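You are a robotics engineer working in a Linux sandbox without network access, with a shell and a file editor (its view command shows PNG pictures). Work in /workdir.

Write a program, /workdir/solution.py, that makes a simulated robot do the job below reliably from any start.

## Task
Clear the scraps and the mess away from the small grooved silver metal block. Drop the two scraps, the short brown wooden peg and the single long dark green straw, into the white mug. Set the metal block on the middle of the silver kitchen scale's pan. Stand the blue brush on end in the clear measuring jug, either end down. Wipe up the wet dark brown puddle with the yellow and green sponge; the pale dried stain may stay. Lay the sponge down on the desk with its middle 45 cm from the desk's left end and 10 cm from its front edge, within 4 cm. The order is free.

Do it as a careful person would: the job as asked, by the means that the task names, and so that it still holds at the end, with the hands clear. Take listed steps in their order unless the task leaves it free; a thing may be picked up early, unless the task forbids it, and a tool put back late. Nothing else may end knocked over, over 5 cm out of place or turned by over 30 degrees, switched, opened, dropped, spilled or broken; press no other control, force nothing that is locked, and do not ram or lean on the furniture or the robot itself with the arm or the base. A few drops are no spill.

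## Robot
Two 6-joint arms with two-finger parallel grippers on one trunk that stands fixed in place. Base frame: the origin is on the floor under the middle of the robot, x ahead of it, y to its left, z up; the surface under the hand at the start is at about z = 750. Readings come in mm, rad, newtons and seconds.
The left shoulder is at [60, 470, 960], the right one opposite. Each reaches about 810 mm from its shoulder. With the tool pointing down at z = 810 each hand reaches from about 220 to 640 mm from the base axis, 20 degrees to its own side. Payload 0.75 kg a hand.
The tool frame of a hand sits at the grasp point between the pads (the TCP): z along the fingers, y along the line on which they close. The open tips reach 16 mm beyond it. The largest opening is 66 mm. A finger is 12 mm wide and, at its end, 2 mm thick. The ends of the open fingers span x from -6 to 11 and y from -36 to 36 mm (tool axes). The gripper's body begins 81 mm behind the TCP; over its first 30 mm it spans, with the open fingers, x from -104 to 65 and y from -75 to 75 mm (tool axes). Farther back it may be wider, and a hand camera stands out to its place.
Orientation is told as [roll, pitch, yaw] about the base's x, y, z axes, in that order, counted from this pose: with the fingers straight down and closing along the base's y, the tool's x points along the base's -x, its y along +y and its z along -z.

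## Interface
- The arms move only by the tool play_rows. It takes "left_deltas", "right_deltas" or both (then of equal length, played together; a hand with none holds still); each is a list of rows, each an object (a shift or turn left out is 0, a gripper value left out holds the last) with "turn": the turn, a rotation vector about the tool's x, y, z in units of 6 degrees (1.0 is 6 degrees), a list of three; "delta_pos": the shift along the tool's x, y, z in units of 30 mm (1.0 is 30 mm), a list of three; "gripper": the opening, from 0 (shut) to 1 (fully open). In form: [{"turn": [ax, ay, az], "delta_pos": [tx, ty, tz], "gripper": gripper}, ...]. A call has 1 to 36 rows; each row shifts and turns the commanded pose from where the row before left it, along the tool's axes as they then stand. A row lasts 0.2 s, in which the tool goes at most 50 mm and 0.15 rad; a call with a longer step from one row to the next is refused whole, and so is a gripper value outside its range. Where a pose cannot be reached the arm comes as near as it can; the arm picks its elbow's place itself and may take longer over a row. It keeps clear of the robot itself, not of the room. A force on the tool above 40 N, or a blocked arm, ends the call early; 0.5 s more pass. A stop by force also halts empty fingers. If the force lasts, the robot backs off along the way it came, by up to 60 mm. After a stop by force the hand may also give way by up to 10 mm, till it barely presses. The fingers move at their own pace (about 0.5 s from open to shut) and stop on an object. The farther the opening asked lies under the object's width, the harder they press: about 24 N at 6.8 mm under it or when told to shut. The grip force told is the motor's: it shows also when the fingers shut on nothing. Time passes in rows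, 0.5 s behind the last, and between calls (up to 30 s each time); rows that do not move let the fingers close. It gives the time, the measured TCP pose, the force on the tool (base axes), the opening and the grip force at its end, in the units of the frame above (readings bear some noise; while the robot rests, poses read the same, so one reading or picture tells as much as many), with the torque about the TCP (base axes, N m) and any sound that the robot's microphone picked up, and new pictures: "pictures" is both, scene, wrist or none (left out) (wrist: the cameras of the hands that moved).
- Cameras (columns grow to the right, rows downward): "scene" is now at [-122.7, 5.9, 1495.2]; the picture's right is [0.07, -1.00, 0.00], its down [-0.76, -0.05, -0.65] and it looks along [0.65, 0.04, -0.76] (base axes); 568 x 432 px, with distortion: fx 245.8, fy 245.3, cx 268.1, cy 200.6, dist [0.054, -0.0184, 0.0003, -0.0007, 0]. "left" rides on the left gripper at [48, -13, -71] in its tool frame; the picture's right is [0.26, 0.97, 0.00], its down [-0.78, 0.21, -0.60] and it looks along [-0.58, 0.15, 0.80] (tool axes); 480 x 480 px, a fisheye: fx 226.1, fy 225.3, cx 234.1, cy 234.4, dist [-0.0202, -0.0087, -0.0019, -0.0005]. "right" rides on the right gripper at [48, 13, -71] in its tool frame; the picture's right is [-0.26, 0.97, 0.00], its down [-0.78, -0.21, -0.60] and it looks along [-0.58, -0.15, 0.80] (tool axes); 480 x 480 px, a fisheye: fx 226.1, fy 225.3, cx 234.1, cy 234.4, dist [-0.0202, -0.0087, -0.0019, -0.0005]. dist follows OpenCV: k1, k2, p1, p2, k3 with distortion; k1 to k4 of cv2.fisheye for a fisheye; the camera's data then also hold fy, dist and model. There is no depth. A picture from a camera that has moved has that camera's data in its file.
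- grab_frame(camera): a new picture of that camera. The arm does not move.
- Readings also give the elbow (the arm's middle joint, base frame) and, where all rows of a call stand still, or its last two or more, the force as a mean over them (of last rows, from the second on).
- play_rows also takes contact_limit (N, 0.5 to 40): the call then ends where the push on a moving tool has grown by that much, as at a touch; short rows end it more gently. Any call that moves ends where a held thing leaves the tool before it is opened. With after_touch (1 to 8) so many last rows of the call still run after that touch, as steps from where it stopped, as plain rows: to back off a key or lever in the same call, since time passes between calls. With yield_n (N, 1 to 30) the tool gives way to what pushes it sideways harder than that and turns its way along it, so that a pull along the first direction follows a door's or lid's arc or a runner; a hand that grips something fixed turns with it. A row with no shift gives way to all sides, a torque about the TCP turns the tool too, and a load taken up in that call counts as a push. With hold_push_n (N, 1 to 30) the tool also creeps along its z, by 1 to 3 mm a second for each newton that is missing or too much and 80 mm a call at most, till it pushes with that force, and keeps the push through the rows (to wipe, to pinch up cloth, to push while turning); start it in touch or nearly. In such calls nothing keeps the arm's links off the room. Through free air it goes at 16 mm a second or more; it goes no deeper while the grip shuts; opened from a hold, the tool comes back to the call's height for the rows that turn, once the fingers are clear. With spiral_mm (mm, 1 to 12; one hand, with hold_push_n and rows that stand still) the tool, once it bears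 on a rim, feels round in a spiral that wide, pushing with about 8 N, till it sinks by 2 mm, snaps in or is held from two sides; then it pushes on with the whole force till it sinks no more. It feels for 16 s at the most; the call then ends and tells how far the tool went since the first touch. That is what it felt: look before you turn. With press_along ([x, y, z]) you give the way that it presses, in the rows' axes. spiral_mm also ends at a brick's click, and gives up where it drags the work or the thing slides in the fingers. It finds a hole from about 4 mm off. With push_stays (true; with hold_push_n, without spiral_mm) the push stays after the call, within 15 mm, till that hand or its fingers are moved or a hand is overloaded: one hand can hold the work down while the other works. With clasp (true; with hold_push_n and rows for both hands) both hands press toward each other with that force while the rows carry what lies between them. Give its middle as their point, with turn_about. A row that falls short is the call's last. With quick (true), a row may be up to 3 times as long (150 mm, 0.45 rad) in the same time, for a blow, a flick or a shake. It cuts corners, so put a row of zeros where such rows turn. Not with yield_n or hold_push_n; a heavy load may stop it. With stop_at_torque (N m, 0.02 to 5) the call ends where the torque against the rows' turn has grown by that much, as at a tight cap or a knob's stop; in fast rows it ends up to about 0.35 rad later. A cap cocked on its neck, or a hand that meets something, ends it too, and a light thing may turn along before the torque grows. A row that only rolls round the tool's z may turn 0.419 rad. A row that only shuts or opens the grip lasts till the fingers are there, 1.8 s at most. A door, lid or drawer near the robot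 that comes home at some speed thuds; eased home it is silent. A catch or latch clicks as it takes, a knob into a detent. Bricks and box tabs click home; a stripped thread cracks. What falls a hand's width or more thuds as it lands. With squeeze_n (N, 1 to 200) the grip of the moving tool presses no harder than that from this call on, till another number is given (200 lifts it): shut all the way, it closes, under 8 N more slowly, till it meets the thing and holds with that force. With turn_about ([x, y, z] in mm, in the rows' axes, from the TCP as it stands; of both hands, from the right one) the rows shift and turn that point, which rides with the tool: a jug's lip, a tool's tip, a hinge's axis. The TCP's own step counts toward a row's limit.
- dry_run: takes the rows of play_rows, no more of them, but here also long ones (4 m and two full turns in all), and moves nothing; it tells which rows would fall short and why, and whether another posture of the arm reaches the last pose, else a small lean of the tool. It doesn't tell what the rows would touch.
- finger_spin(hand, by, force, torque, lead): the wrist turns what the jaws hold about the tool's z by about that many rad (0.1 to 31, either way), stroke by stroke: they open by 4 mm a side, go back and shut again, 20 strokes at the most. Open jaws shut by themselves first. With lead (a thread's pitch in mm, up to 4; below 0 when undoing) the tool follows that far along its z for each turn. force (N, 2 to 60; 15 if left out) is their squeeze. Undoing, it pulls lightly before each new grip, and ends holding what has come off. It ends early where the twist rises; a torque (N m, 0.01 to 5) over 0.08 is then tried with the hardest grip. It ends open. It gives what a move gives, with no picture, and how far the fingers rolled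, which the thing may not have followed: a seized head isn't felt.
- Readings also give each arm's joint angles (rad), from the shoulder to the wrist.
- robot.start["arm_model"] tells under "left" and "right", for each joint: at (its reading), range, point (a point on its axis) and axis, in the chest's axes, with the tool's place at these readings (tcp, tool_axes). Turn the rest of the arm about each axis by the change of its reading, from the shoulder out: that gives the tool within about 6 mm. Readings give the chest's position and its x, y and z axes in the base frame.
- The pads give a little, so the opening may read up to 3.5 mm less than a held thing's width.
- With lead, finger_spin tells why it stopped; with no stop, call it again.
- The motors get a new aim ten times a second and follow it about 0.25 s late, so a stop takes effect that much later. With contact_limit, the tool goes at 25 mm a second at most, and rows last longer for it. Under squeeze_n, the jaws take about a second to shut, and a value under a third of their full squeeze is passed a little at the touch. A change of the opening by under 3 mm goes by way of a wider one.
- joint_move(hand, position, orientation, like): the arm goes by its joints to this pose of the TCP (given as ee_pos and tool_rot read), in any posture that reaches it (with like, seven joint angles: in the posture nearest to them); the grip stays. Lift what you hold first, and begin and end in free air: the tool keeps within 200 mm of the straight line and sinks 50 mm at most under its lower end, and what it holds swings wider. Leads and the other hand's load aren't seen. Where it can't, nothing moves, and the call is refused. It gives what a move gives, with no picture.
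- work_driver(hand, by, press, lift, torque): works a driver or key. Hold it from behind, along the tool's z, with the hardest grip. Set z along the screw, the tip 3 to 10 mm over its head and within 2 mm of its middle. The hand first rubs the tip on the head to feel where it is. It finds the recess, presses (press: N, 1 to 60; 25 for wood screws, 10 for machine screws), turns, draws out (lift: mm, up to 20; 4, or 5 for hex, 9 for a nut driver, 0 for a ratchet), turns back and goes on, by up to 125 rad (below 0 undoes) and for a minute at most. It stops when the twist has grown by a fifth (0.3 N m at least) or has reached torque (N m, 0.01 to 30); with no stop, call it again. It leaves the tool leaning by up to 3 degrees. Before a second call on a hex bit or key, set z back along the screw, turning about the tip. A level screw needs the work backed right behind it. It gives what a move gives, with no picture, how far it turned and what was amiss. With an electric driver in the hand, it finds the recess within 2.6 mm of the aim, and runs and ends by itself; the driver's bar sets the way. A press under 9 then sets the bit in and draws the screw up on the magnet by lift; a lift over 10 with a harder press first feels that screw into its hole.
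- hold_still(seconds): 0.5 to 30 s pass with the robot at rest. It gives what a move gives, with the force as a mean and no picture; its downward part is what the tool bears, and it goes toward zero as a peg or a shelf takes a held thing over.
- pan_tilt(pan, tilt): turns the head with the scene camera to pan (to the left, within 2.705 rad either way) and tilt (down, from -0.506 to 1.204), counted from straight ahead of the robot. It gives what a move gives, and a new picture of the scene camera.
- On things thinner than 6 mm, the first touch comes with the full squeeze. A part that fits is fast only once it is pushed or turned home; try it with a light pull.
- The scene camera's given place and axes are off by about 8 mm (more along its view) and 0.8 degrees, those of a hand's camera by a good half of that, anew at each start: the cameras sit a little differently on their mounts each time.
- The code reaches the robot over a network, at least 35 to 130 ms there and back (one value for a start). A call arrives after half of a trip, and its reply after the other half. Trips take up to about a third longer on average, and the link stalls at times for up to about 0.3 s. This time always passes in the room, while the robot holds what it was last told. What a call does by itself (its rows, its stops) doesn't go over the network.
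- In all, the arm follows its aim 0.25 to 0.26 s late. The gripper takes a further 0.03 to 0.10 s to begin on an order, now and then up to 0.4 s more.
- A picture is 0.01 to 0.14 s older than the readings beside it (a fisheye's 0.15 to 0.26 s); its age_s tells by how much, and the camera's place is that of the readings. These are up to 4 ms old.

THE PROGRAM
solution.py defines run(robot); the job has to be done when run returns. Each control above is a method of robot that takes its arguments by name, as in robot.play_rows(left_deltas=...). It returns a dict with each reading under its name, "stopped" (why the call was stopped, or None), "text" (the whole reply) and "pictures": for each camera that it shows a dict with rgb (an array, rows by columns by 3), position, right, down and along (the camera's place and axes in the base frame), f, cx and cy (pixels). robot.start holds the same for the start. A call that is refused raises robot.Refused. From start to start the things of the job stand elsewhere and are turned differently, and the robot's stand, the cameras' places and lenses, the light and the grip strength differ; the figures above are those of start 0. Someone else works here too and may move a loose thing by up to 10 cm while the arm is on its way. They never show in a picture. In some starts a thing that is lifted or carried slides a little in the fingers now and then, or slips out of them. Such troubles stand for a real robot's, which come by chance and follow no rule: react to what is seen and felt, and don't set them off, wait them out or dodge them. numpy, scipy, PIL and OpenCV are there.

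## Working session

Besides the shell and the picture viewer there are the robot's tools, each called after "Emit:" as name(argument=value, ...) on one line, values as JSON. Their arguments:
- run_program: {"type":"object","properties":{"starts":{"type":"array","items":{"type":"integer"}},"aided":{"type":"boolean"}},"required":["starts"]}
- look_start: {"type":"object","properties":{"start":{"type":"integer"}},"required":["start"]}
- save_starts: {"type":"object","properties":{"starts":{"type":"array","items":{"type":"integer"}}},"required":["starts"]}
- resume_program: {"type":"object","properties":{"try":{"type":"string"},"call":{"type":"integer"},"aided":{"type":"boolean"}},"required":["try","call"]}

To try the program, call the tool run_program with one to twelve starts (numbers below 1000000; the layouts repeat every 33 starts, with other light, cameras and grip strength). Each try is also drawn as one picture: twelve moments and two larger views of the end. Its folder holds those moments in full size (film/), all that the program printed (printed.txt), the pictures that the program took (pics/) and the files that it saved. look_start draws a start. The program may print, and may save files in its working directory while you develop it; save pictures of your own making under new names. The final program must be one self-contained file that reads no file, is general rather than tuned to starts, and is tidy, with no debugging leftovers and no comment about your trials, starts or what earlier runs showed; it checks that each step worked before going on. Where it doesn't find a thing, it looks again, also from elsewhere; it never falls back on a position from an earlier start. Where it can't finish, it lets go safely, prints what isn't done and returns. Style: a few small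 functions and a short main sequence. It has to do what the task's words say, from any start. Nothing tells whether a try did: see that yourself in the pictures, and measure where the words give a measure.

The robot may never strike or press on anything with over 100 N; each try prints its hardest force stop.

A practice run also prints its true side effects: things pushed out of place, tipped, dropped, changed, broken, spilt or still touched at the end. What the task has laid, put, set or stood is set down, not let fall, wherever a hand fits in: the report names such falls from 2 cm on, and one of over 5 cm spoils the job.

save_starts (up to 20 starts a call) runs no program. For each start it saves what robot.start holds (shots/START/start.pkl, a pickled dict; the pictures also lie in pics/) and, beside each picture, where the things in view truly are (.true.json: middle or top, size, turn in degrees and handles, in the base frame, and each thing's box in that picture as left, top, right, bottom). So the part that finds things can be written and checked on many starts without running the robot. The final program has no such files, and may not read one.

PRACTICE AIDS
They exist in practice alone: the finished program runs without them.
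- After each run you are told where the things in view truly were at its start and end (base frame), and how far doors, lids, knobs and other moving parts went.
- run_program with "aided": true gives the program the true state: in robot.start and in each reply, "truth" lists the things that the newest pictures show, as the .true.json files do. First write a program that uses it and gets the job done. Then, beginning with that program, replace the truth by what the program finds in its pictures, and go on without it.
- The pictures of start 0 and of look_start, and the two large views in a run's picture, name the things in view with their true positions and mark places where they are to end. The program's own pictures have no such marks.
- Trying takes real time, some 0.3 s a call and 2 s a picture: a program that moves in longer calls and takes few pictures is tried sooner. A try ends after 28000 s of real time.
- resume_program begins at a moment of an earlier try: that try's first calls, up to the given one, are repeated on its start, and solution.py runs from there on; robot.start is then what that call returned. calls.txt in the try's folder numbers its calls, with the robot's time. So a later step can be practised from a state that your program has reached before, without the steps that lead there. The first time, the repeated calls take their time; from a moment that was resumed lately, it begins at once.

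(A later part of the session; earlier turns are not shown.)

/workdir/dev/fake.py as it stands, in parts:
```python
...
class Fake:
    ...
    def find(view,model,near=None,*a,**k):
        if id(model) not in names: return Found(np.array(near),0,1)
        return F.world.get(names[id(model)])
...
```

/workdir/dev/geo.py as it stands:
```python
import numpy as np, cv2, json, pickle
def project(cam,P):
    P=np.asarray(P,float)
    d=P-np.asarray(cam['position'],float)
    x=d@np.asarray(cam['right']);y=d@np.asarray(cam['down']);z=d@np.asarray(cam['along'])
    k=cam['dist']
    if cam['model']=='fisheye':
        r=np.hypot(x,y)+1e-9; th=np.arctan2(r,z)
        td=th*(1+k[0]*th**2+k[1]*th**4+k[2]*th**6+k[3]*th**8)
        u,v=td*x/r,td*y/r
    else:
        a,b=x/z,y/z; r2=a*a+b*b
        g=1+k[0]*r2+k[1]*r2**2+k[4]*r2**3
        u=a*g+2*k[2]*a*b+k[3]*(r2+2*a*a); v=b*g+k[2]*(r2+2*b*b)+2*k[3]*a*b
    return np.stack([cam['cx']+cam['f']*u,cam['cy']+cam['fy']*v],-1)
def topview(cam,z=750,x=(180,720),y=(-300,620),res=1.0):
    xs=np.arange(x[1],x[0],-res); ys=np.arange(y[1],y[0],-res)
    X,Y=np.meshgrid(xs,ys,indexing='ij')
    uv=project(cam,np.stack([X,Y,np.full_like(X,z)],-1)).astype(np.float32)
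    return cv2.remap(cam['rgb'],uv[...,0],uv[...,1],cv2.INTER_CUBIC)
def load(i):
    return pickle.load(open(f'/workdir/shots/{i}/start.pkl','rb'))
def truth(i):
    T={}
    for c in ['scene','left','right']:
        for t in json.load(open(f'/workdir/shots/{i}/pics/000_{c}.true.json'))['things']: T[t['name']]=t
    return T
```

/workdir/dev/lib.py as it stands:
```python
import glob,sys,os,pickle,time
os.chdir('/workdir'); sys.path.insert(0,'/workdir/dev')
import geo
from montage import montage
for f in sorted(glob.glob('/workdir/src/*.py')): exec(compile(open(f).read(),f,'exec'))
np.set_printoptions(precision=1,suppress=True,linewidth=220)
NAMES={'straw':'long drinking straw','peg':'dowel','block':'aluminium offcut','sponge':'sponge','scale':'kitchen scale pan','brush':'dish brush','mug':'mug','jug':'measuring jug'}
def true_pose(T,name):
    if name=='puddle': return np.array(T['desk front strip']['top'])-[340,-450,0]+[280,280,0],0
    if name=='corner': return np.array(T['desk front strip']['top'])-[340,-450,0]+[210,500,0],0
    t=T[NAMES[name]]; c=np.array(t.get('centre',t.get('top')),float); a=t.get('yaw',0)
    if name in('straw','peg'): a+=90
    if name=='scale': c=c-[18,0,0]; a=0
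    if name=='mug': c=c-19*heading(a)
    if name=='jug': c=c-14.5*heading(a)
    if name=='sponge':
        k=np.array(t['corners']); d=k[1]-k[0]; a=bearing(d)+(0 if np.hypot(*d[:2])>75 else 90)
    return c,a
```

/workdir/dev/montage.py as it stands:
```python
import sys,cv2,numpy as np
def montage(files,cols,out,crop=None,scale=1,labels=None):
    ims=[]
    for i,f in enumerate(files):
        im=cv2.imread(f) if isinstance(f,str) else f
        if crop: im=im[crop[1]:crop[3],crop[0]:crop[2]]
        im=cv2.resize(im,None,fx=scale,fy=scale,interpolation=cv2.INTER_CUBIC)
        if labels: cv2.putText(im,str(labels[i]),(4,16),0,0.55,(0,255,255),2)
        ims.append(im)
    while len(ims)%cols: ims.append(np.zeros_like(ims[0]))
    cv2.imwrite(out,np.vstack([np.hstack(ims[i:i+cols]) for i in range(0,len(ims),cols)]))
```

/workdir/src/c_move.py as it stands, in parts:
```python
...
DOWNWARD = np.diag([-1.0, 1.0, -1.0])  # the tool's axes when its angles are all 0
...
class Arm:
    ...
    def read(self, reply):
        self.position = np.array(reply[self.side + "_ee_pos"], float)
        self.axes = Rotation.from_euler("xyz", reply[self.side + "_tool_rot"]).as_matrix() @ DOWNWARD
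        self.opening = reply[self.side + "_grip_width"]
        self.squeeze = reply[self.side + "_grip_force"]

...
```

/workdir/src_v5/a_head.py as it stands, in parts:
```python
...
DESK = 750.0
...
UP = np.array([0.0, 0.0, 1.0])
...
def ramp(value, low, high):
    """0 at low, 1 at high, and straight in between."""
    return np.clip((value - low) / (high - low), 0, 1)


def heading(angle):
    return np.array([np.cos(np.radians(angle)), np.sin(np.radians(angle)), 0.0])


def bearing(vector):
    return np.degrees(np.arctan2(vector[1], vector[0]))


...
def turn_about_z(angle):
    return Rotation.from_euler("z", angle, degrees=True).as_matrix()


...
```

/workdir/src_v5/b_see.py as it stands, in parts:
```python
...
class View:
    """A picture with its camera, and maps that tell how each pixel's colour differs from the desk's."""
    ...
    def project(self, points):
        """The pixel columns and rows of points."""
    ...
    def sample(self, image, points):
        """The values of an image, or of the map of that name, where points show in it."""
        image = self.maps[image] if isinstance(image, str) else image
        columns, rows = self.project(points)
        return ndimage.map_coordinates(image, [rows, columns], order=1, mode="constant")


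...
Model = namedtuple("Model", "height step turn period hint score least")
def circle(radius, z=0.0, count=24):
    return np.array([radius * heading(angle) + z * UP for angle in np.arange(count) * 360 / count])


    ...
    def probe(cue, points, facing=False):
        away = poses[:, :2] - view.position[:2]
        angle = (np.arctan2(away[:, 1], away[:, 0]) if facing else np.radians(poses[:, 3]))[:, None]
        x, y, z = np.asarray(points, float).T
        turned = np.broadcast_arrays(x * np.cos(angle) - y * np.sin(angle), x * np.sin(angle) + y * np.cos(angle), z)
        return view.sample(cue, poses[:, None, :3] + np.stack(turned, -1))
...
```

View /workdir/view/m.png

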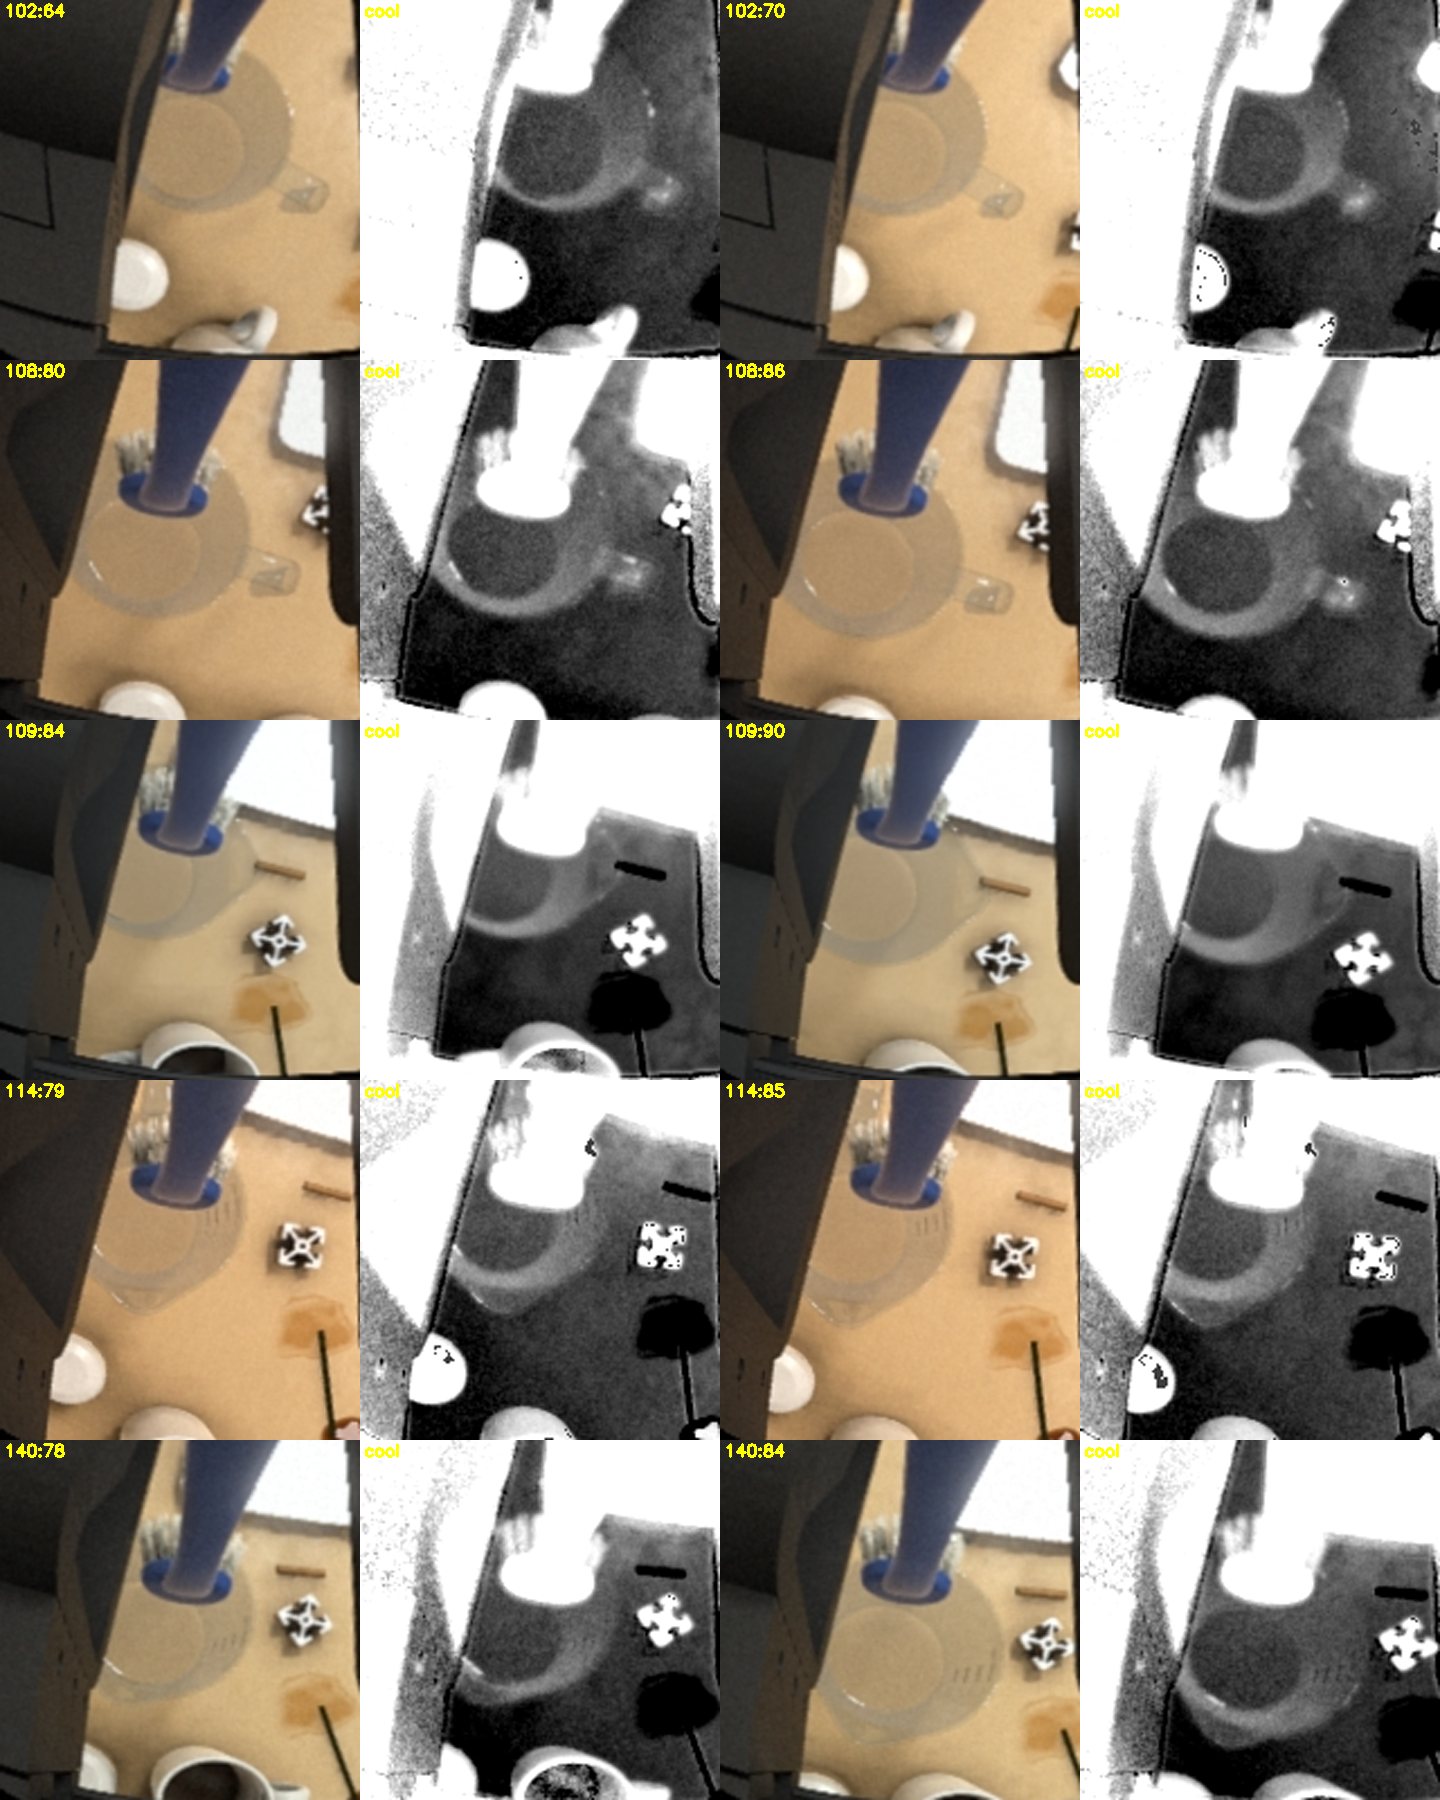

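```bash
cd /workdir; cat > dev/t_jug.py <<'E'
from lib import *
CASES={102:(64,67,70),108:(80,83,86),109:(84,87,90),114:(79,82,85),140:(78,81,84)}
R=float(sys.argv[1]) if len(sys.argv)>1 else 59
def jug_rim_score(probe):
    inner, outer = circle(R-3, count=40), circle(R+3, count=40)
    shows = probe("bare", inner) * probe("bare", outer)
    return (shows * np.clip((probe("veil", inner) - probe("veil", outer)) / 0.1, -1, 1)).mean(-1)
def head_score(probe):
    oval = circle(1, count=16)[4:13] * [12, 24.5, 0]
    return (probe("blue", 0.8 * oval) - probe("blue", 1.2 * oval)).mean(-1)
JR=Model(145,3,0,0,None,jug_rim_score,-1); HD=Model(0,3,0,0,None,head_score,-1)
ims=[];lab=[]
for s,cs in CASES.items():
    L=pickle.load(open(f'runs/030_start{s}/log.pkl','rb')); load=pickle.load(open(f'runs/030_start{s}/load.pkl','rb'))
    for c in cs:
        r=L[c][2]; v=View(r['pictures']['left']); p=L[c-1][2]
        m=v.maps; m['veil']=m['cool']-m['light']; m['bare']=ramp(m['cool'],0.35,0.25)*ramp(abs(m['light']),0.6,0.45)
        pos=np.array(p['left_ee_pos']); axes=Rotation.from_euler('xyz',p['left_tool_rot']).as_matrix()@DOWNWARD
        T={t['name']:t for t in r['truth']}
        jt,_=true_pose(T,'jug'); b=T['dish brush']; cen=np.array(b['centre']); h=np.array(b['handles'][0]); ht=cen+102*(cen-h)/np.linalg.norm(cen-h)
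        pts=pos+load@axes.T; exp=pts[-3]; ang=bearing(axes[:,2])
        j=find(v,JR,np.array([*jt[:2],DESK]),70); hd=find(v,HD,exp,60,ang)
        mid=hd.at+15*heading(ang)
        print(s,c,'jug',j.at[:2]-jt[:2],round(j.score,2),'head-exp',(hd.at-exp)[:2],round(hd.score,2),'z exp/true',round(exp[2]),round(ht[2]),'miss',(j.at-mid)[:2],'true',(jt-ht)[:2],'err',(j.at-mid)[:2]-(jt-ht)[:2])
        im=v.camera['rgb'][...,::-1].copy(); im=cv2.resize(im[290:450,115:275],(320,320),interpolation=cv2.INTER_CUBIC)
        for P,col in ((j.at+circle(R,145,40),(0,0,255)),(hd.at+(circle(1,count=24)*[12,24.5,0])@turn_about_z(ang).T,(0,255,0))):
            for x,y in zip(*v.project(P)): cv2.circle(im,(int((x-115+.5)*2),int((y-290+.5)*2)),1,col,-1)
        ims.append(im); lab.append(f'{s}:{c}')
montage(ims,5,'view/m.png',labels=lab)
E
python dev/t_jug.py
```

```text
102 64 jug [-19.   -5.7] 0.56 head-exp [  5.7 -35.4] 0.19 z exp/true 971 961 miss [-25.4  25.5] true [-15.2   4.8] err [-10.2  20.7]
102 67 jug [-17.7  -5.7] 0.46 head-exp [  6.4 -35.9] 0.19 z exp/true 940 927 miss [-3.1  4. ] true [  5.4 -20.3] err [-8.5 24.3]
102 70 jug [-19.8  -8.1] 0.5 head-exp [  5.9 -35.5] 0.19 z exp/true 979 969 miss [-14.1  34.2] true [-3.8 14.8] err [-10.3  19.4]
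108 80 jug [ 3.4 -1.8] 0.6 head-exp [  7.3 -14.6] 0.31 z exp/true 964 954 miss [-2.3 22. ] true [3.1 1.4] err [-5.4 20.7]
108 83 jug [-5.   0.5] 0.31 head-exp [  7. -15.] 0.32 z exp/true 949 938 miss [25.8 -3.8] true [ 38.7 -24.1] err [-12.9  20.2]
108 86 jug [2.4 0.2] 0.6 head-exp [  7.4 -14.4] 0.3 z exp/true 969 958 miss [-3.5 39.2] true [ 0.  17.9] err [-3.5 21.3]
109 84 jug [8.4 8.2] 0.32 head-exp [ -0.1 -11.5] 0.26 z exp/true 970 965 miss [ 7.7 22.9] true [9.4 0.2] err [-1.7 22.7]
109 87 jug [-2.5  4.6] 0.18 head-exp [  1.8 -12.5] 0.26 z exp/true 948 940 miss [26.4 -8.3] true [ 41.5 -28.3] err [-15.1  20. ]
109 90 jug [ 5.2 -1.3] 0.31 head-exp [  1.6 -12.6] 0.24 z exp/true 965 955 miss [-5.9 31.2] true [ 0.4 17.2] err [-6.2 13.9]
114 79 jug [13.1  9.2] 0.41 head-exp [  2.9 -15.2] 0.35 z exp/true 975 964 miss [ 7.8 26.5] true [ 9.  -0.8] err [-1.2 27.3]
114 82 jug [-43.4  31.5] 0.22 head-exp [  2.3 -16.4] 0.34 z exp/true 941 930 miss [-23.8  20. ] true [ 34.1 -29.7] err [-57.8  49.8]
114 85 jug [9.  2.6] 0.39 head-exp [  2.2 -15.3] 0.35 z exp/true 972 961 miss [10.5 31. ] true [16.  12.8] err [-5.5 18.2]
140 78 jug [1.5 1. ] 0.46 head-exp [ -8.6 -17.5] 0.32 z exp/true 974 968 miss [ 8.6 20.7] true [ 8.7 -1.9] err [-0.1 22.6]
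140 81 jug [-59.6 -16.3] 0.25 head-exp [ -8.1 -16.7] 0.33 z exp/true 951 946 miss [-20.2 -25. ] true [ 42.9 -31.6] err [-63.1   6.5]
140 84 jug [ 5.8 -0.8] 0.56 head-exp [ -8.1 -17.5] 0.28 z exp/true 960 956 miss [-4.4 42.5] true [-8.3 19.6] err [ 3.9 23. ]
```

View /workdir/view/m.png

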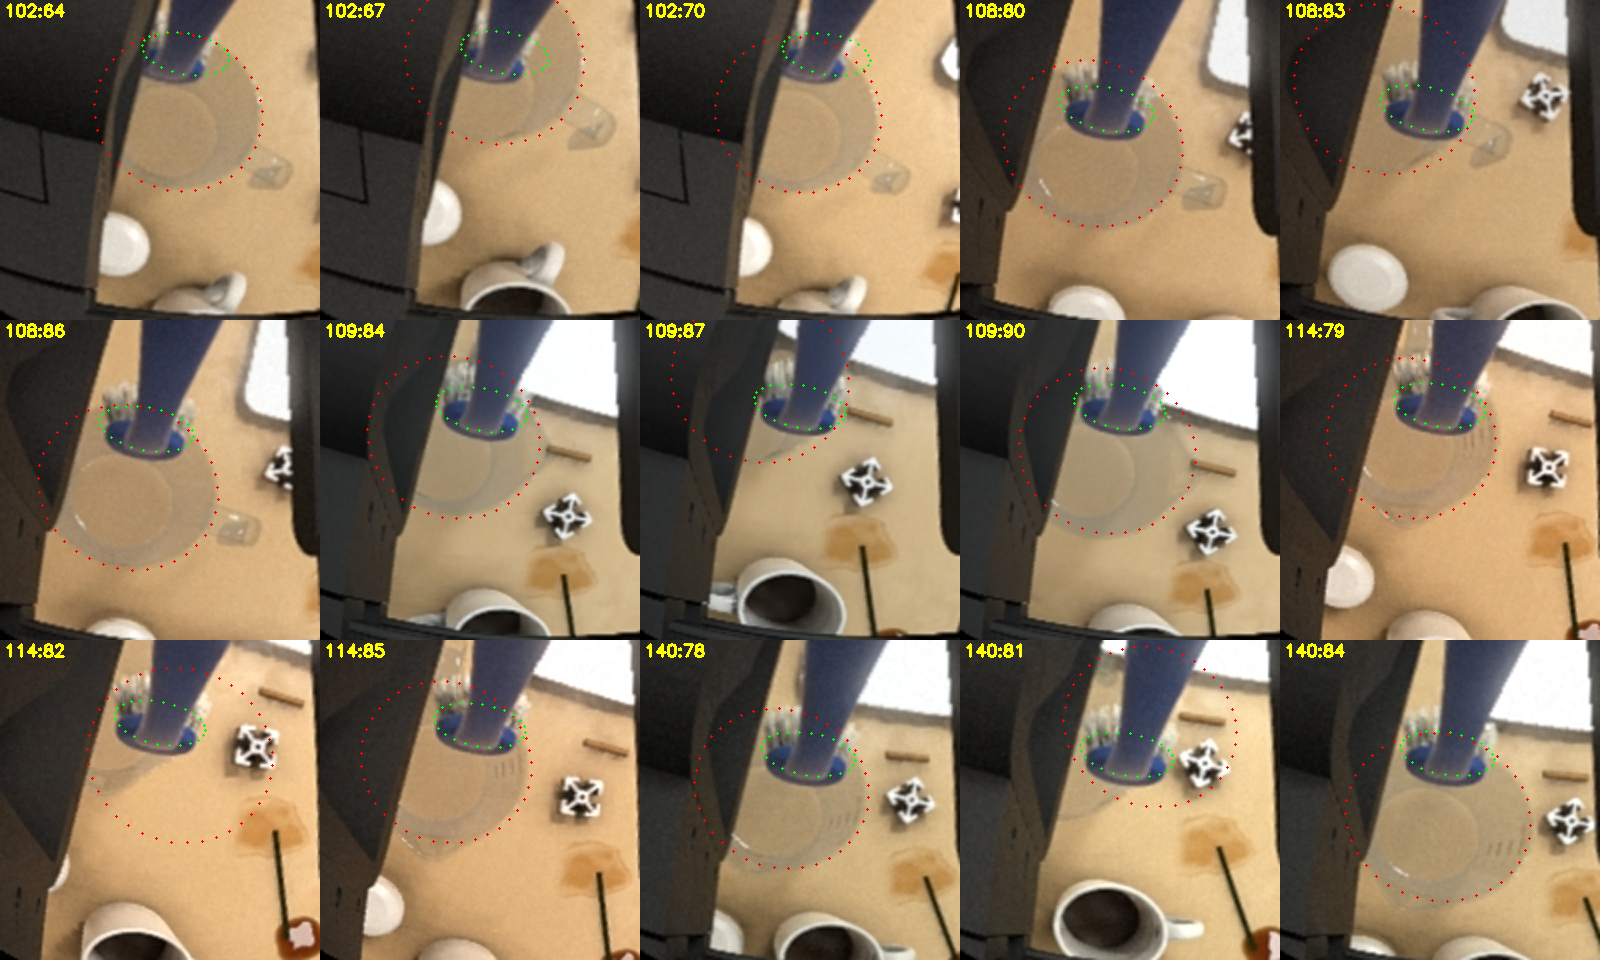

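```bash
cd /workdir; cat > dev/t_jug.py <<'E'
from lib import *
CASES={102:(64,67,70),108:(80,83,86),109:(84,87,90),114:(79,82,85),140:(78,81,84)}
R=float(sys.argv[1]) if len(sys.argv)>1 else 59
def jug_rim_score(probe):
    rings = [circle(R + margin, count=40) for margin in (-6, -2.5, 2.5, 6)]
    veil = [probe("cool", ring) - probe("light", ring) for ring in rings]
    bare = np.min([probe("bare", ring) for ring in rings], 0)
    return (bare * ramp(np.minimum(*veil[:2]) - np.maximum(*veil[2:]), -0.01, 0.06)).mean(-1)
def head_score(probe):
    oval = circle(1, count=16)[4:13] * [10, 21.5, 0]
    return (ramp(probe("cool", 0.8 * oval),0.8,1.4) - ramp(probe("cool", 1.2 * oval),0.8,1.4)).mean(-1)
JR=Model(145,3,0,0,None,jug_rim_score,-1); HD=Model(0,3,0,0,None,head_score,-1)
ims=[];lab=[]
for s,cs in CASES.items():
    L=pickle.load(open(f'runs/030_start{s}/log.pkl','rb')); load=pickle.load(open(f'runs/030_start{s}/load.pkl','rb'))
    for c in cs:
        r=L[c][2]; v=View(r['pictures']['left']); p=L[c-1][2]
        m=v.maps; m['bare']=ramp(m['cool'],0.35,0.25)*ramp(abs(m['light']),0.6,0.45)
        pos=np.array(p['left_ee_pos']); axes=Rotation.from_euler('xyz',p['left_tool_rot']).as_matrix()@DOWNWARD
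        T={t['name']:t for t in r['truth']}
        pts=pos+load@axes.T; exp=pts[-3]; ang=bearing(axes[:,2])
        jt,_=true_pose(T,'jug'); b=T['dish brush']; cen=np.array(b['centre']); u=cen-np.array(b['handles'][0]); tl=np.radians(b['tilt']); n=-np.sin(tl)*heading(ang)+np.cos(tl)*UP
        u=u-(u@n)*n; ht=cen+102*u/np.linalg.norm(u)
        j=find(v,JR,np.array([*jt[:2],DESK]),70); hd=find(v,HD,exp,60,ang)
        mid=hd.at+12*heading(ang)
        print(s,c,'jug',j.at[:2]-jt[:2],round(j.score,2),'head-exp',(hd.at-exp)[:2],round(hd.score,2),'cool %.2f'%v.sample('cool',(hd.at+14*heading(ang+90))[None])[0],'tilt',b['tilt'],'miss',(j.at-mid)[:2],'true',(jt-ht)[:2],'err',(j.at-mid)[:2]-(jt-ht)[:2])
        im=v.camera['rgb'][...,::-1].copy(); im=cv2.resize(im[290:450,115:275],(320,320),interpolation=cv2.INTER_CUBIC)
        for P,col in ((j.at+circle(R,145,40),(0,0,255)),(hd.at+(circle(1,count=24)*[10,21.5,0])@turn_about_z(ang).T,(0,255,0))):
            for x,y in zip(*v.project(P)): cv2.circle(im,(int((x-115+.5)*2),int((y-290+.5)*2)),1,col,-1)
        ims.append(im); lab.append(f'{s}:{c}')
montage(ims,5,'view/m.png',labels=lab)
E
python dev/t_jug.py 59; python dev/t_jug.py 57 | cut -c1-40;  python dev/t_jug.py 58 | cut -c1-40
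```

```text
102 64 jug [-18.4  -8.2] 0.55 head-exp [-17.9 -42. ] 0.1 cool 0.63 tilt 97 miss [ 0.2 27. ] true [-20.2  13.6] err [20.4 13.4]
102 67 jug [-18.3  -6.6] 0.45 head-exp [ 11.  -25.9] 0.1 cool 0.34 tilt 95 miss [-6.9 -9.5] true [  0.4 -11.6] err [-7.3  2.1]
102 70 jug [-17.2  -9.7] 0.46 head-exp [ 11.  -25.3] 0.12 cool 0.33 tilt 98 miss [-15.2  19.7] true [-9.3 24.4] err [-6.  -4.6]
108 80 jug [4.8 0.7] 0.59 head-exp [  6.5 -10.9] 0.18 cool 1.04 tilt 91 miss [ 0.4 17.9] true [ 1.2 13. ] err [-0.8  4.9]
108 83 jug [-5.4 -0.3] 0.27 head-exp [  5.2 -13.6] 0.18 cool 1.04 tilt 90 miss [27.6 -8.9] true [ 37.3 -15.5] err [-9.7  6.6]
108 86 jug [ 1.9 -1.1] 0.58 head-exp [  6.8 -10.6] 0.17 cool 1.00 tilt 91 miss [-3.  31.2] true [-1.6 27.5] err [-1.3  3.6]
109 84 jug [6.1 5.9] 0.36 head-exp [ -1.5 -10. ] 0.15 cool 1.01 tilt 91 miss [ 7.3 16.2] true [7.9 9.4] err [-0.5  6.8]
109 87 jug [-44.5  54.6] 0.2 head-exp [ 2.2 -9.4] 0.15 cool 0.99 tilt 91 miss [-15.5  35.7] true [ 39.7 -17.2] err [-55.2  52.9]
109 90 jug [10.3  7.2] 0.35 head-exp [ 1.9 -9.5] 0.13 cool 0.92 tilt 91 miss [-0.5 33.6] true [-1.2 26.4] err [0.7 7.3]
114 79 jug [14.3  3.5] 0.43 head-exp [  1.3 -15.3] 0.2 cool 1.04 tilt 90 miss [11. 18.] true [ 7.  10.9] err [4.1 7.1]
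114 82 jug [-55.6  -2.8] 0.27 head-exp [  2.4 -12.9] 0.21 cool 1.04 tilt 89 miss [-35.6 -20.7] true [ 32.4 -19.4] err [-68.   -1.3]
114 85 jug [15.5  4.2] 0.41 head-exp [  3.  -12.8] 0.2 cool 1.03 tilt 90 miss [16.8 27.1] true [14.2 22.9] err [2.6 4.2]
140 78 jug [1.6 1.2] 0.48 head-exp [-10.  -16.5] 0.18 cool 1.02 tilt 91 miss [10.1 17. ] true [8.8 7.7] err [1.3 9.3]
140 81 jug [-60.1   6.8] 0.28 head-exp [-10.1 -15.7] 0.21 cool 1.07 tilt 90 miss [-18.7  -5.9] true [ 43.1 -22.2] err [-61.7  16.3]
140 84 jug [ 6.3 -1.9] 0.51 head-exp [-10.  -16.1] 0.15 cool 1.06 tilt 91 miss [-1.9 37.1] true [-8.2 30.7] err [6.3 6.4]
102 64 jug [-21.3  -6.6] 0.55 head-exp [
102 67 jug [-19.5  -4.1] 0.46 head-exp [
102 70 jug [-22.3  -8. ] 0.48 head-exp [
108 80 jug [-2.   0.4] 0.63 head-exp [  
108 83 jug [-6.9  1. ] 0.25 head-exp [  
108 86 jug [ 2.1 -0.8] 0.57 head-exp [  
109 84 jug [3.6 5.4] 0.34 head-exp [ -1.
109 87 jug [-43.5  49.9] 0.23 head-exp [
109 90 jug [7.2 6.9] 0.37 head-exp [ 1.9
114 79 jug [12.3 10.9] 0.42 head-exp [  
114 82 jug [-60.7  -4.6] 0.28 head-exp [
114 85 jug [6.5 2.6] 0.41 head-exp [  3.
140 78 jug [0.3 3.5] 0.51 head-exp [-10.
140 81 jug [-61.9   7.3] 0.28 head-exp [
140 84 jug [3.6 0.7] 0.48 head-exp [-10.
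102 64 jug [-20.3  -6.2] 0.55 head-exp [
102 67 jug [-18.8  -5.1] 0.45 head-exp [
102 70 jug [-20.9  -8.6] 0.48 head-exp [
108 80 jug [-1.   0.3] 0.6 head-exp [  6
108 83 jug [-4.   1.9] 0.26 head-exp [  
108 86 jug [2.5 0.5] 0.58 head-exp [  6.
109 84 jug [5.1 5.4] 0.36 head-exp [ -1.
109 87 jug [-47.7  45.1] 0.23 head-exp [
109 90 jug [6.4 2.8] 0.37 head-exp [ 1.9
114 79 jug [14.7  4.3] 0.42 head-exp [  
114 82 jug [-58.1  -3.9] 0.26 head-exp [
114 85 jug [14.7  4.9] 0.41 head-exp [  
140 78 jug [1. 2.] 0.5 head-exp [-10.  -
140 81 jug [-61.4   8.1] 0.3 head-exp [-
140 84 jug [ 5.  -1.9] 0.49 head-exp [-1
```

View /workdir/view/m.png

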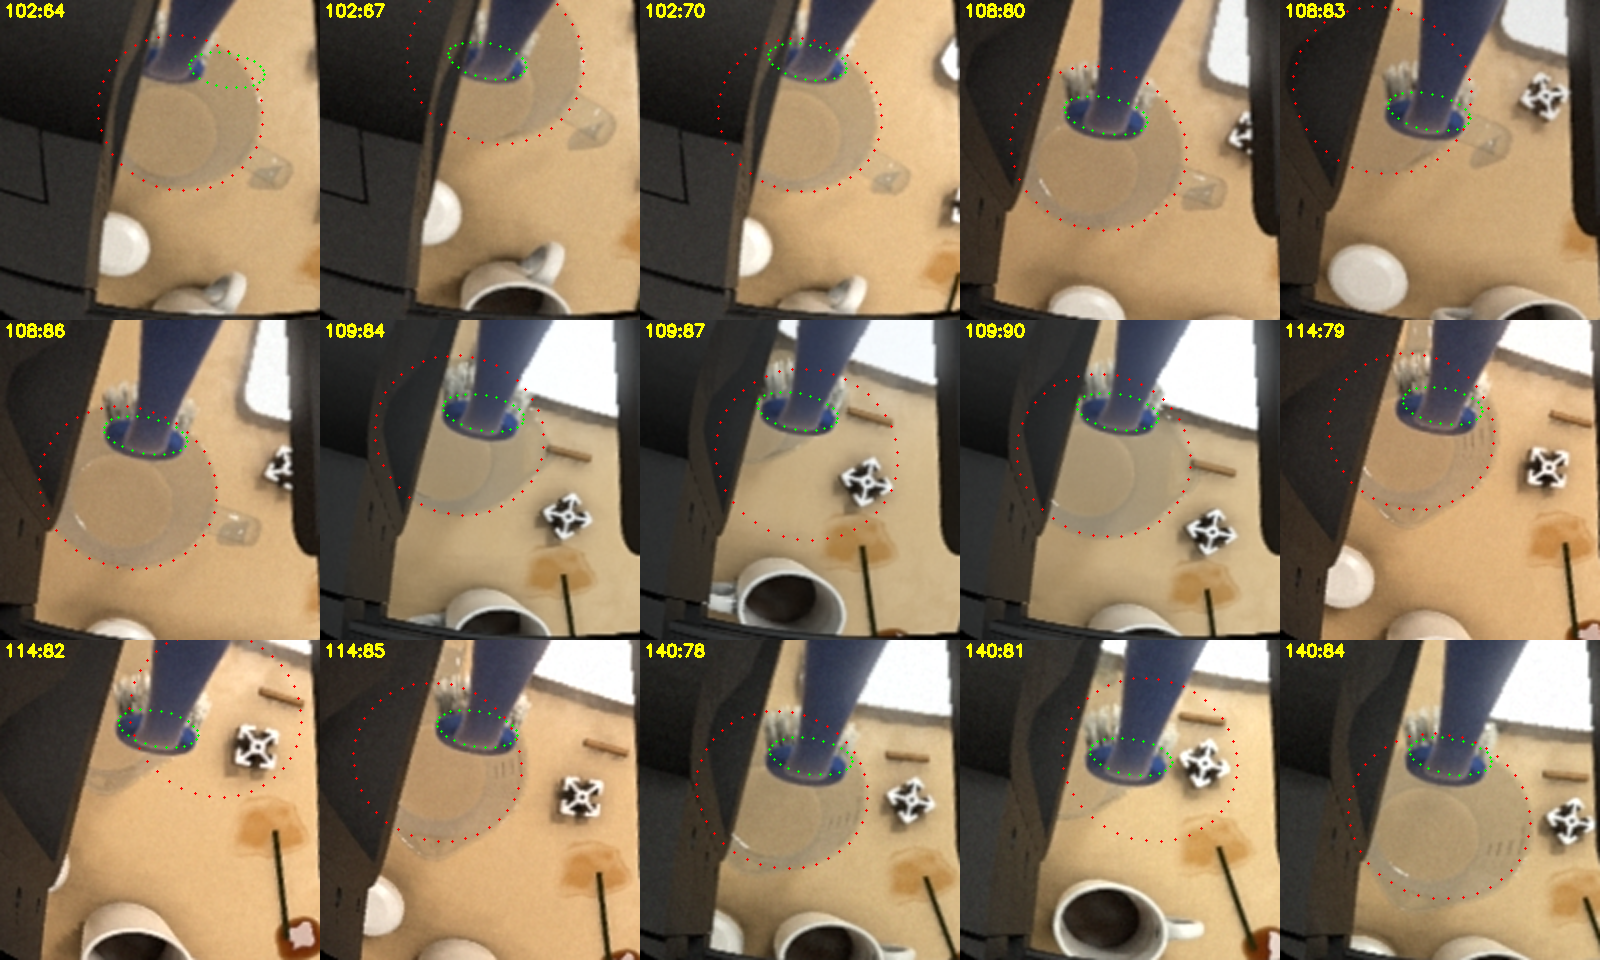

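```bash
cd /workdir; python - <<'E'
s=open('dev/t_jug.py').read()
s=s.replace('ramp(np.minimum(*veil[:2]) - np.maximum(*veil[2:]), -0.01, 0.06)','np.clip((np.minimum(*veil[:2]) - np.maximum(*veil[2:])) / 0.05, -1, 1)')
s=s.replace('return (ramp(probe("cool", 0.8 * oval),0.8,1.4) - ramp(probe("cool", 1.2 * oval),0.8,1.4)).mean(-1)','return (probe("dark", 0.85 * oval) - probe("dark", 1.2 * oval)).mean(-1) * ramp(probe("cool", 0.6 * oval).mean(-1), 0.4, 0.8)')
s=s.replace("else 59","else 58").replace('mid=hd.at+12','mid=hd.at+8')
open('dev/t_jug.py','w').write(s)
E
python dev/t_jug.py
```

```text
102 64 jug [-20.3  -5.6] 0.55 head-exp [ 20.2 -51.9] 0.09 cool 0.25 tilt 97 miss [-37.8  36. ] true [-20.2  13.6] err [-17.6  22.4]
102 67 jug [-19.   -5.1] 0.46 head-exp [  9.5 -29.6] 0.09 cool 0.69 tilt 95 miss [-4.1 -7.7] true [  0.4 -11.6] err [-4.5  3.8]
102 70 jug [-21.1  -8.9] 0.48 head-exp [ 10.3 -29.8] 0.09 cool 0.61 tilt 98 miss [-16.4  21.5] true [-9.3 24.4] err [-7.1 -2.9]
108 80 jug [-1.5 -0.2] 0.62 head-exp [  8.2 -66.8] 0.38 cool 0.80 tilt 91 miss [-7.  68.8] true [ 1.2 13. ] err [-8.2 55.8]
108 83 jug [-4.1  1.6] 0.27 head-exp [  7.8 -66.7] 0.31 cool 0.76 tilt 90 miss [26.9 42.1] true [ 37.3 -15.5] err [-10.4  57.6]
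108 86 jug [2.5 0.5] 0.58 head-exp [  8.4 -66.8] 0.38 cool 0.76 tilt 91 miss [-3.2 85. ] true [-1.6 27.5] err [-1.5 57.4]
109 84 jug [5.  5.4] 0.29 head-exp [-2.1 -6.4] 0.22 cool 0.97 tilt 91 miss [7.5 8.1] true [7.9 9.4] err [-0.4 -1.2]
109 87 jug [ 3.  10.1] 0.15 head-exp [ -0.2 -66.8] 0.22 cool 0.68 tilt 91 miss [35.  44.6] true [ 39.7 -17.2] err [-4.7 61.8]
109 90 jug [6.  2.4] 0.28 head-exp [ -0.3 -66.8] 0.19 cool 0.68 tilt 91 miss [-1.9 82.1] true [-1.2 26.4] err [-0.8 55.7]
114 79 jug [11.5  5.6] 0.41 head-exp [  1.5 -66.6] 0.27 cool 0.76 tilt 90 miss [ 8.7 67.5] true [ 7.  10.9] err [ 1.7 56.6]
114 82 jug [23.1 26.7] 0.21 head-exp [  0.8 -63. ] 0.4 cool 0.78 tilt 89 miss [45.4 54.9] true [ 32.4 -19.4] err [12.9 74.3]
114 85 jug [14.8  5. ] 0.41 head-exp [  1.8 -60.2] 0.25 cool 0.74 tilt 90 miss [17.9 71.4] true [14.2 22.9] err [ 3.8 48.5]
140 78 jug [1.1 2.5] 0.49 head-exp [ -9.5 -16.1] 0.22 cool 1.03 tilt 91 miss [ 9.1 13.9] true [8.8 7.7] err [0.3 6.2]
140 81 jug [-61.4   8.2] 0.19 head-exp [-17.4 -65.5] 0.27 cool 0.59 tilt 90 miss [-12.7  41.3] true [ 43.1 -22.2] err [-55.8  63.4]
140 84 jug [6.9 0.5] 0.48 head-exp [ -9.1 -16.5] 0.2 cool 1.02 tilt 91 miss [-2.2 35.9] true [-8.2 30.7] err [6.  5.2]
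```

View /workdir/view/m.png

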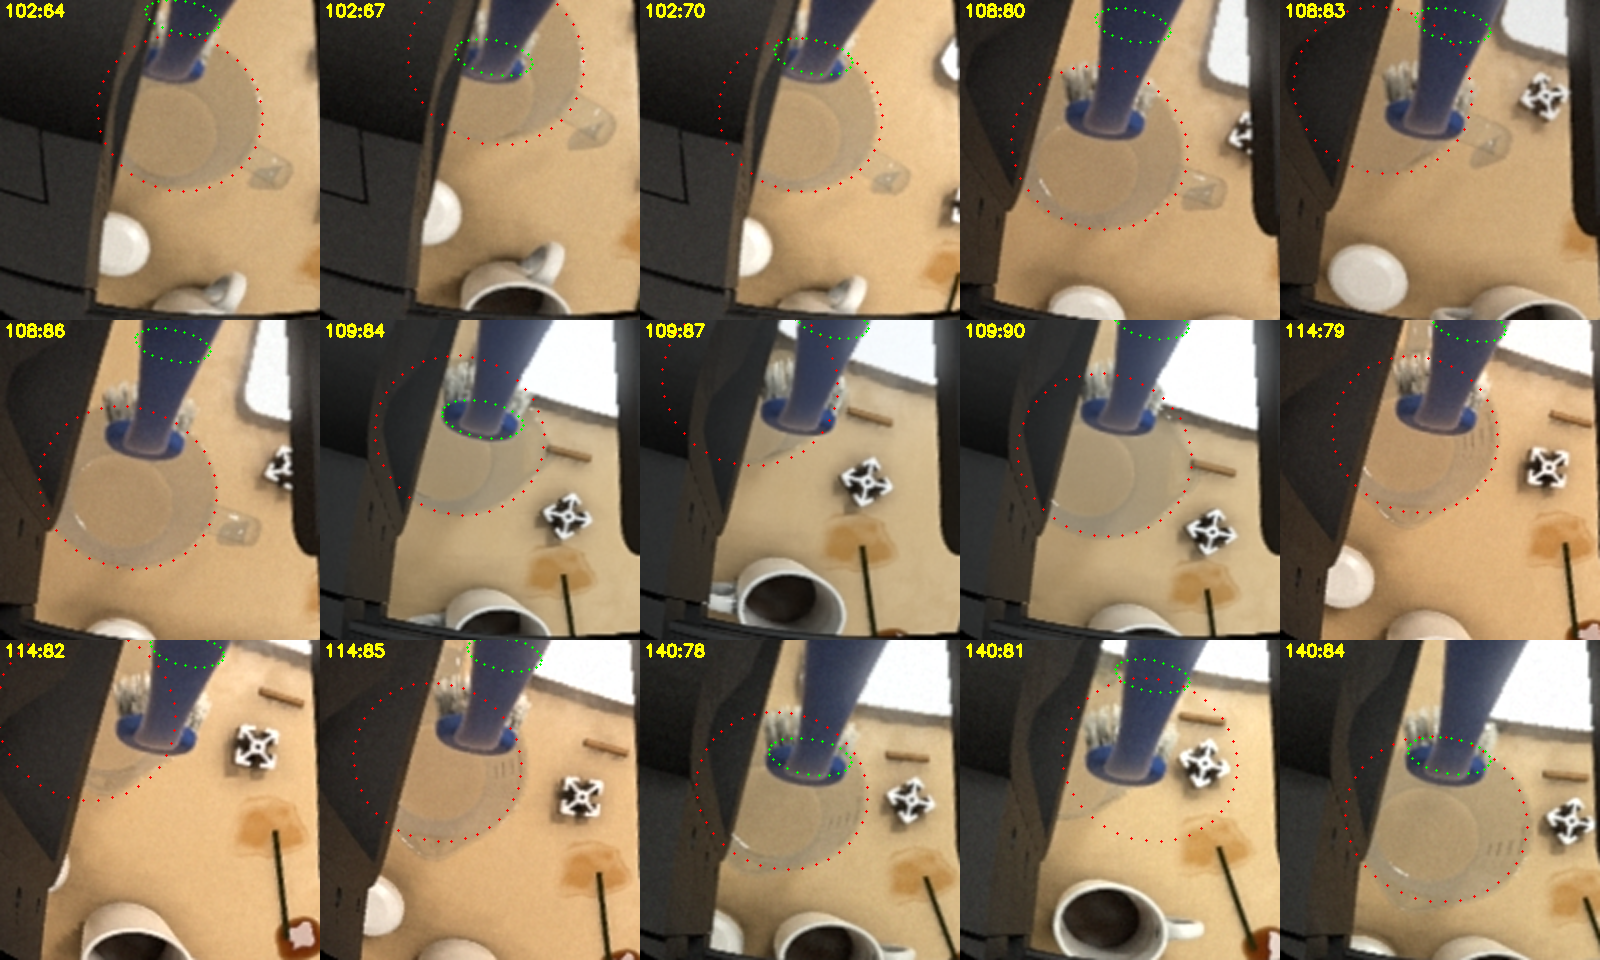

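```bash
cd /workdir; python - <<'E'
s=open('dev/t_jug.py').read()
s=s.replace('''    oval = circle(1, count=16)[4:13] * [10, 21.5, 0]
    return (probe("dark", 0.85 * oval) - probe("dark", 1.2 * oval)).mean(-1) * ramp(probe("cool", 0.6 * oval).mean(-1), 0.4, 0.8)''','''    def tint(margin):
        return ramp(probe("cool", circle(1, count=16)[4:13] * [10 + margin, 22 + margin, 0]), 0.2, 0.9).mean(-1)
    return tint(-5) + tint(-2) - tint(2) - tint(6)''')
open('dev/t_jug.py','w').write(s)
E
python dev/t_jug.py
```

```text
102 64 jug [-20.3  -5.6] 0.55 head-exp [ 11.1 -24.4] 0.74 cool 0.34 tilt 97 miss [-28.7   8.4] true [-20.2  13.6] err [-8.5 -5.1]
102 67 jug [-19.   -5.1] 0.46 head-exp [ 11.7 -24.7] 0.71 cool 0.35 tilt 95 miss [ -6.3 -12.7] true [  0.4 -11.6] err [-6.7 -1.1]
102 70 jug [-21.1  -8.9] 0.48 head-exp [ 11.8 -24. ] 0.73 cool 0.36 tilt 98 miss [-17.9  15.7] true [-9.3 24.4] err [-8.6 -8.6]
108 80 jug [-1.5 -0.2] 0.62 head-exp [ 7.2 -9.7] 1.21 cool 1.02 tilt 91 miss [-5.9 11.8] true [ 1.2 13. ] err [-7.1 -1.2]
108 83 jug [-4.1  1.6] 0.27 head-exp [ 6.9 -9.8] 1.17 cool 1.00 tilt 90 miss [ 27.8 -14.8] true [ 37.3 -15.5] err [-9.5  0.7]
108 86 jug [2.5 0.5] 0.58 head-exp [ 6.9 -9.2] 1.19 cool 1.00 tilt 91 miss [-1.7 27.4] true [-1.6 27.5] err [-0.  -0.1]
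109 84 jug [5.  5.4] 0.29 head-exp [-1.9 -7.2] 1.11 cool 0.98 tilt 91 miss [7.2 9. ] true [7.9 9.4] err [-0.6 -0.4]
109 87 jug [ 3.  10.1] 0.15 head-exp [ 0.6 -9.4] 1.06 cool 1.01 tilt 91 miss [ 34.2 -12.8] true [ 39.7 -17.2] err [-5.6  4.4]
109 90 jug [6.  2.4] 0.28 head-exp [ 0.3 -9.3] 1.09 cool 0.95 tilt 91 miss [-2.5 24.7] true [-1.2 26.4] err [-1.4 -1.7]
114 79 jug [11.5  5.6] 0.41 head-exp [  3.3 -10.7] 1.26 cool 1.01 tilt 90 miss [ 6.9 11.5] true [ 7.  10.9] err [-0.1  0.7]
114 82 jug [23.1 26.7] 0.21 head-exp [  2.8 -10.7] 1.2 cool 0.99 tilt 89 miss [43.4  2.6] true [ 32.4 -19.4] err [11.  22.1]
114 85 jug [14.8  5. ] 0.41 head-exp [  2.1 -11.1] 1.25 cool 1.02 tilt 90 miss [17.6 22.3] true [14.2 22.9] err [ 3.5 -0.6]
140 78 jug [1.1 2.5] 0.49 head-exp [ -7.6 -12. ] 1.16 cool 0.98 tilt 91 miss [7.2 9.7] true [8.8 7.7] err [-1.6  2.1]
140 81 jug [-61.4   8.2] 0.19 head-exp [ -7.7 -11.8] 1.17 cool 1.00 tilt 90 miss [-22.5 -12.4] true [ 43.1 -22.2] err [-65.5   9.7]
140 84 jug [6.9 0.5] 0.48 head-exp [ -8.6 -15. ] 1.09 cool 1.01 tilt 91 miss [-2.8 34.4] true [-8.2 30.7] err [5.5 3.7]
```

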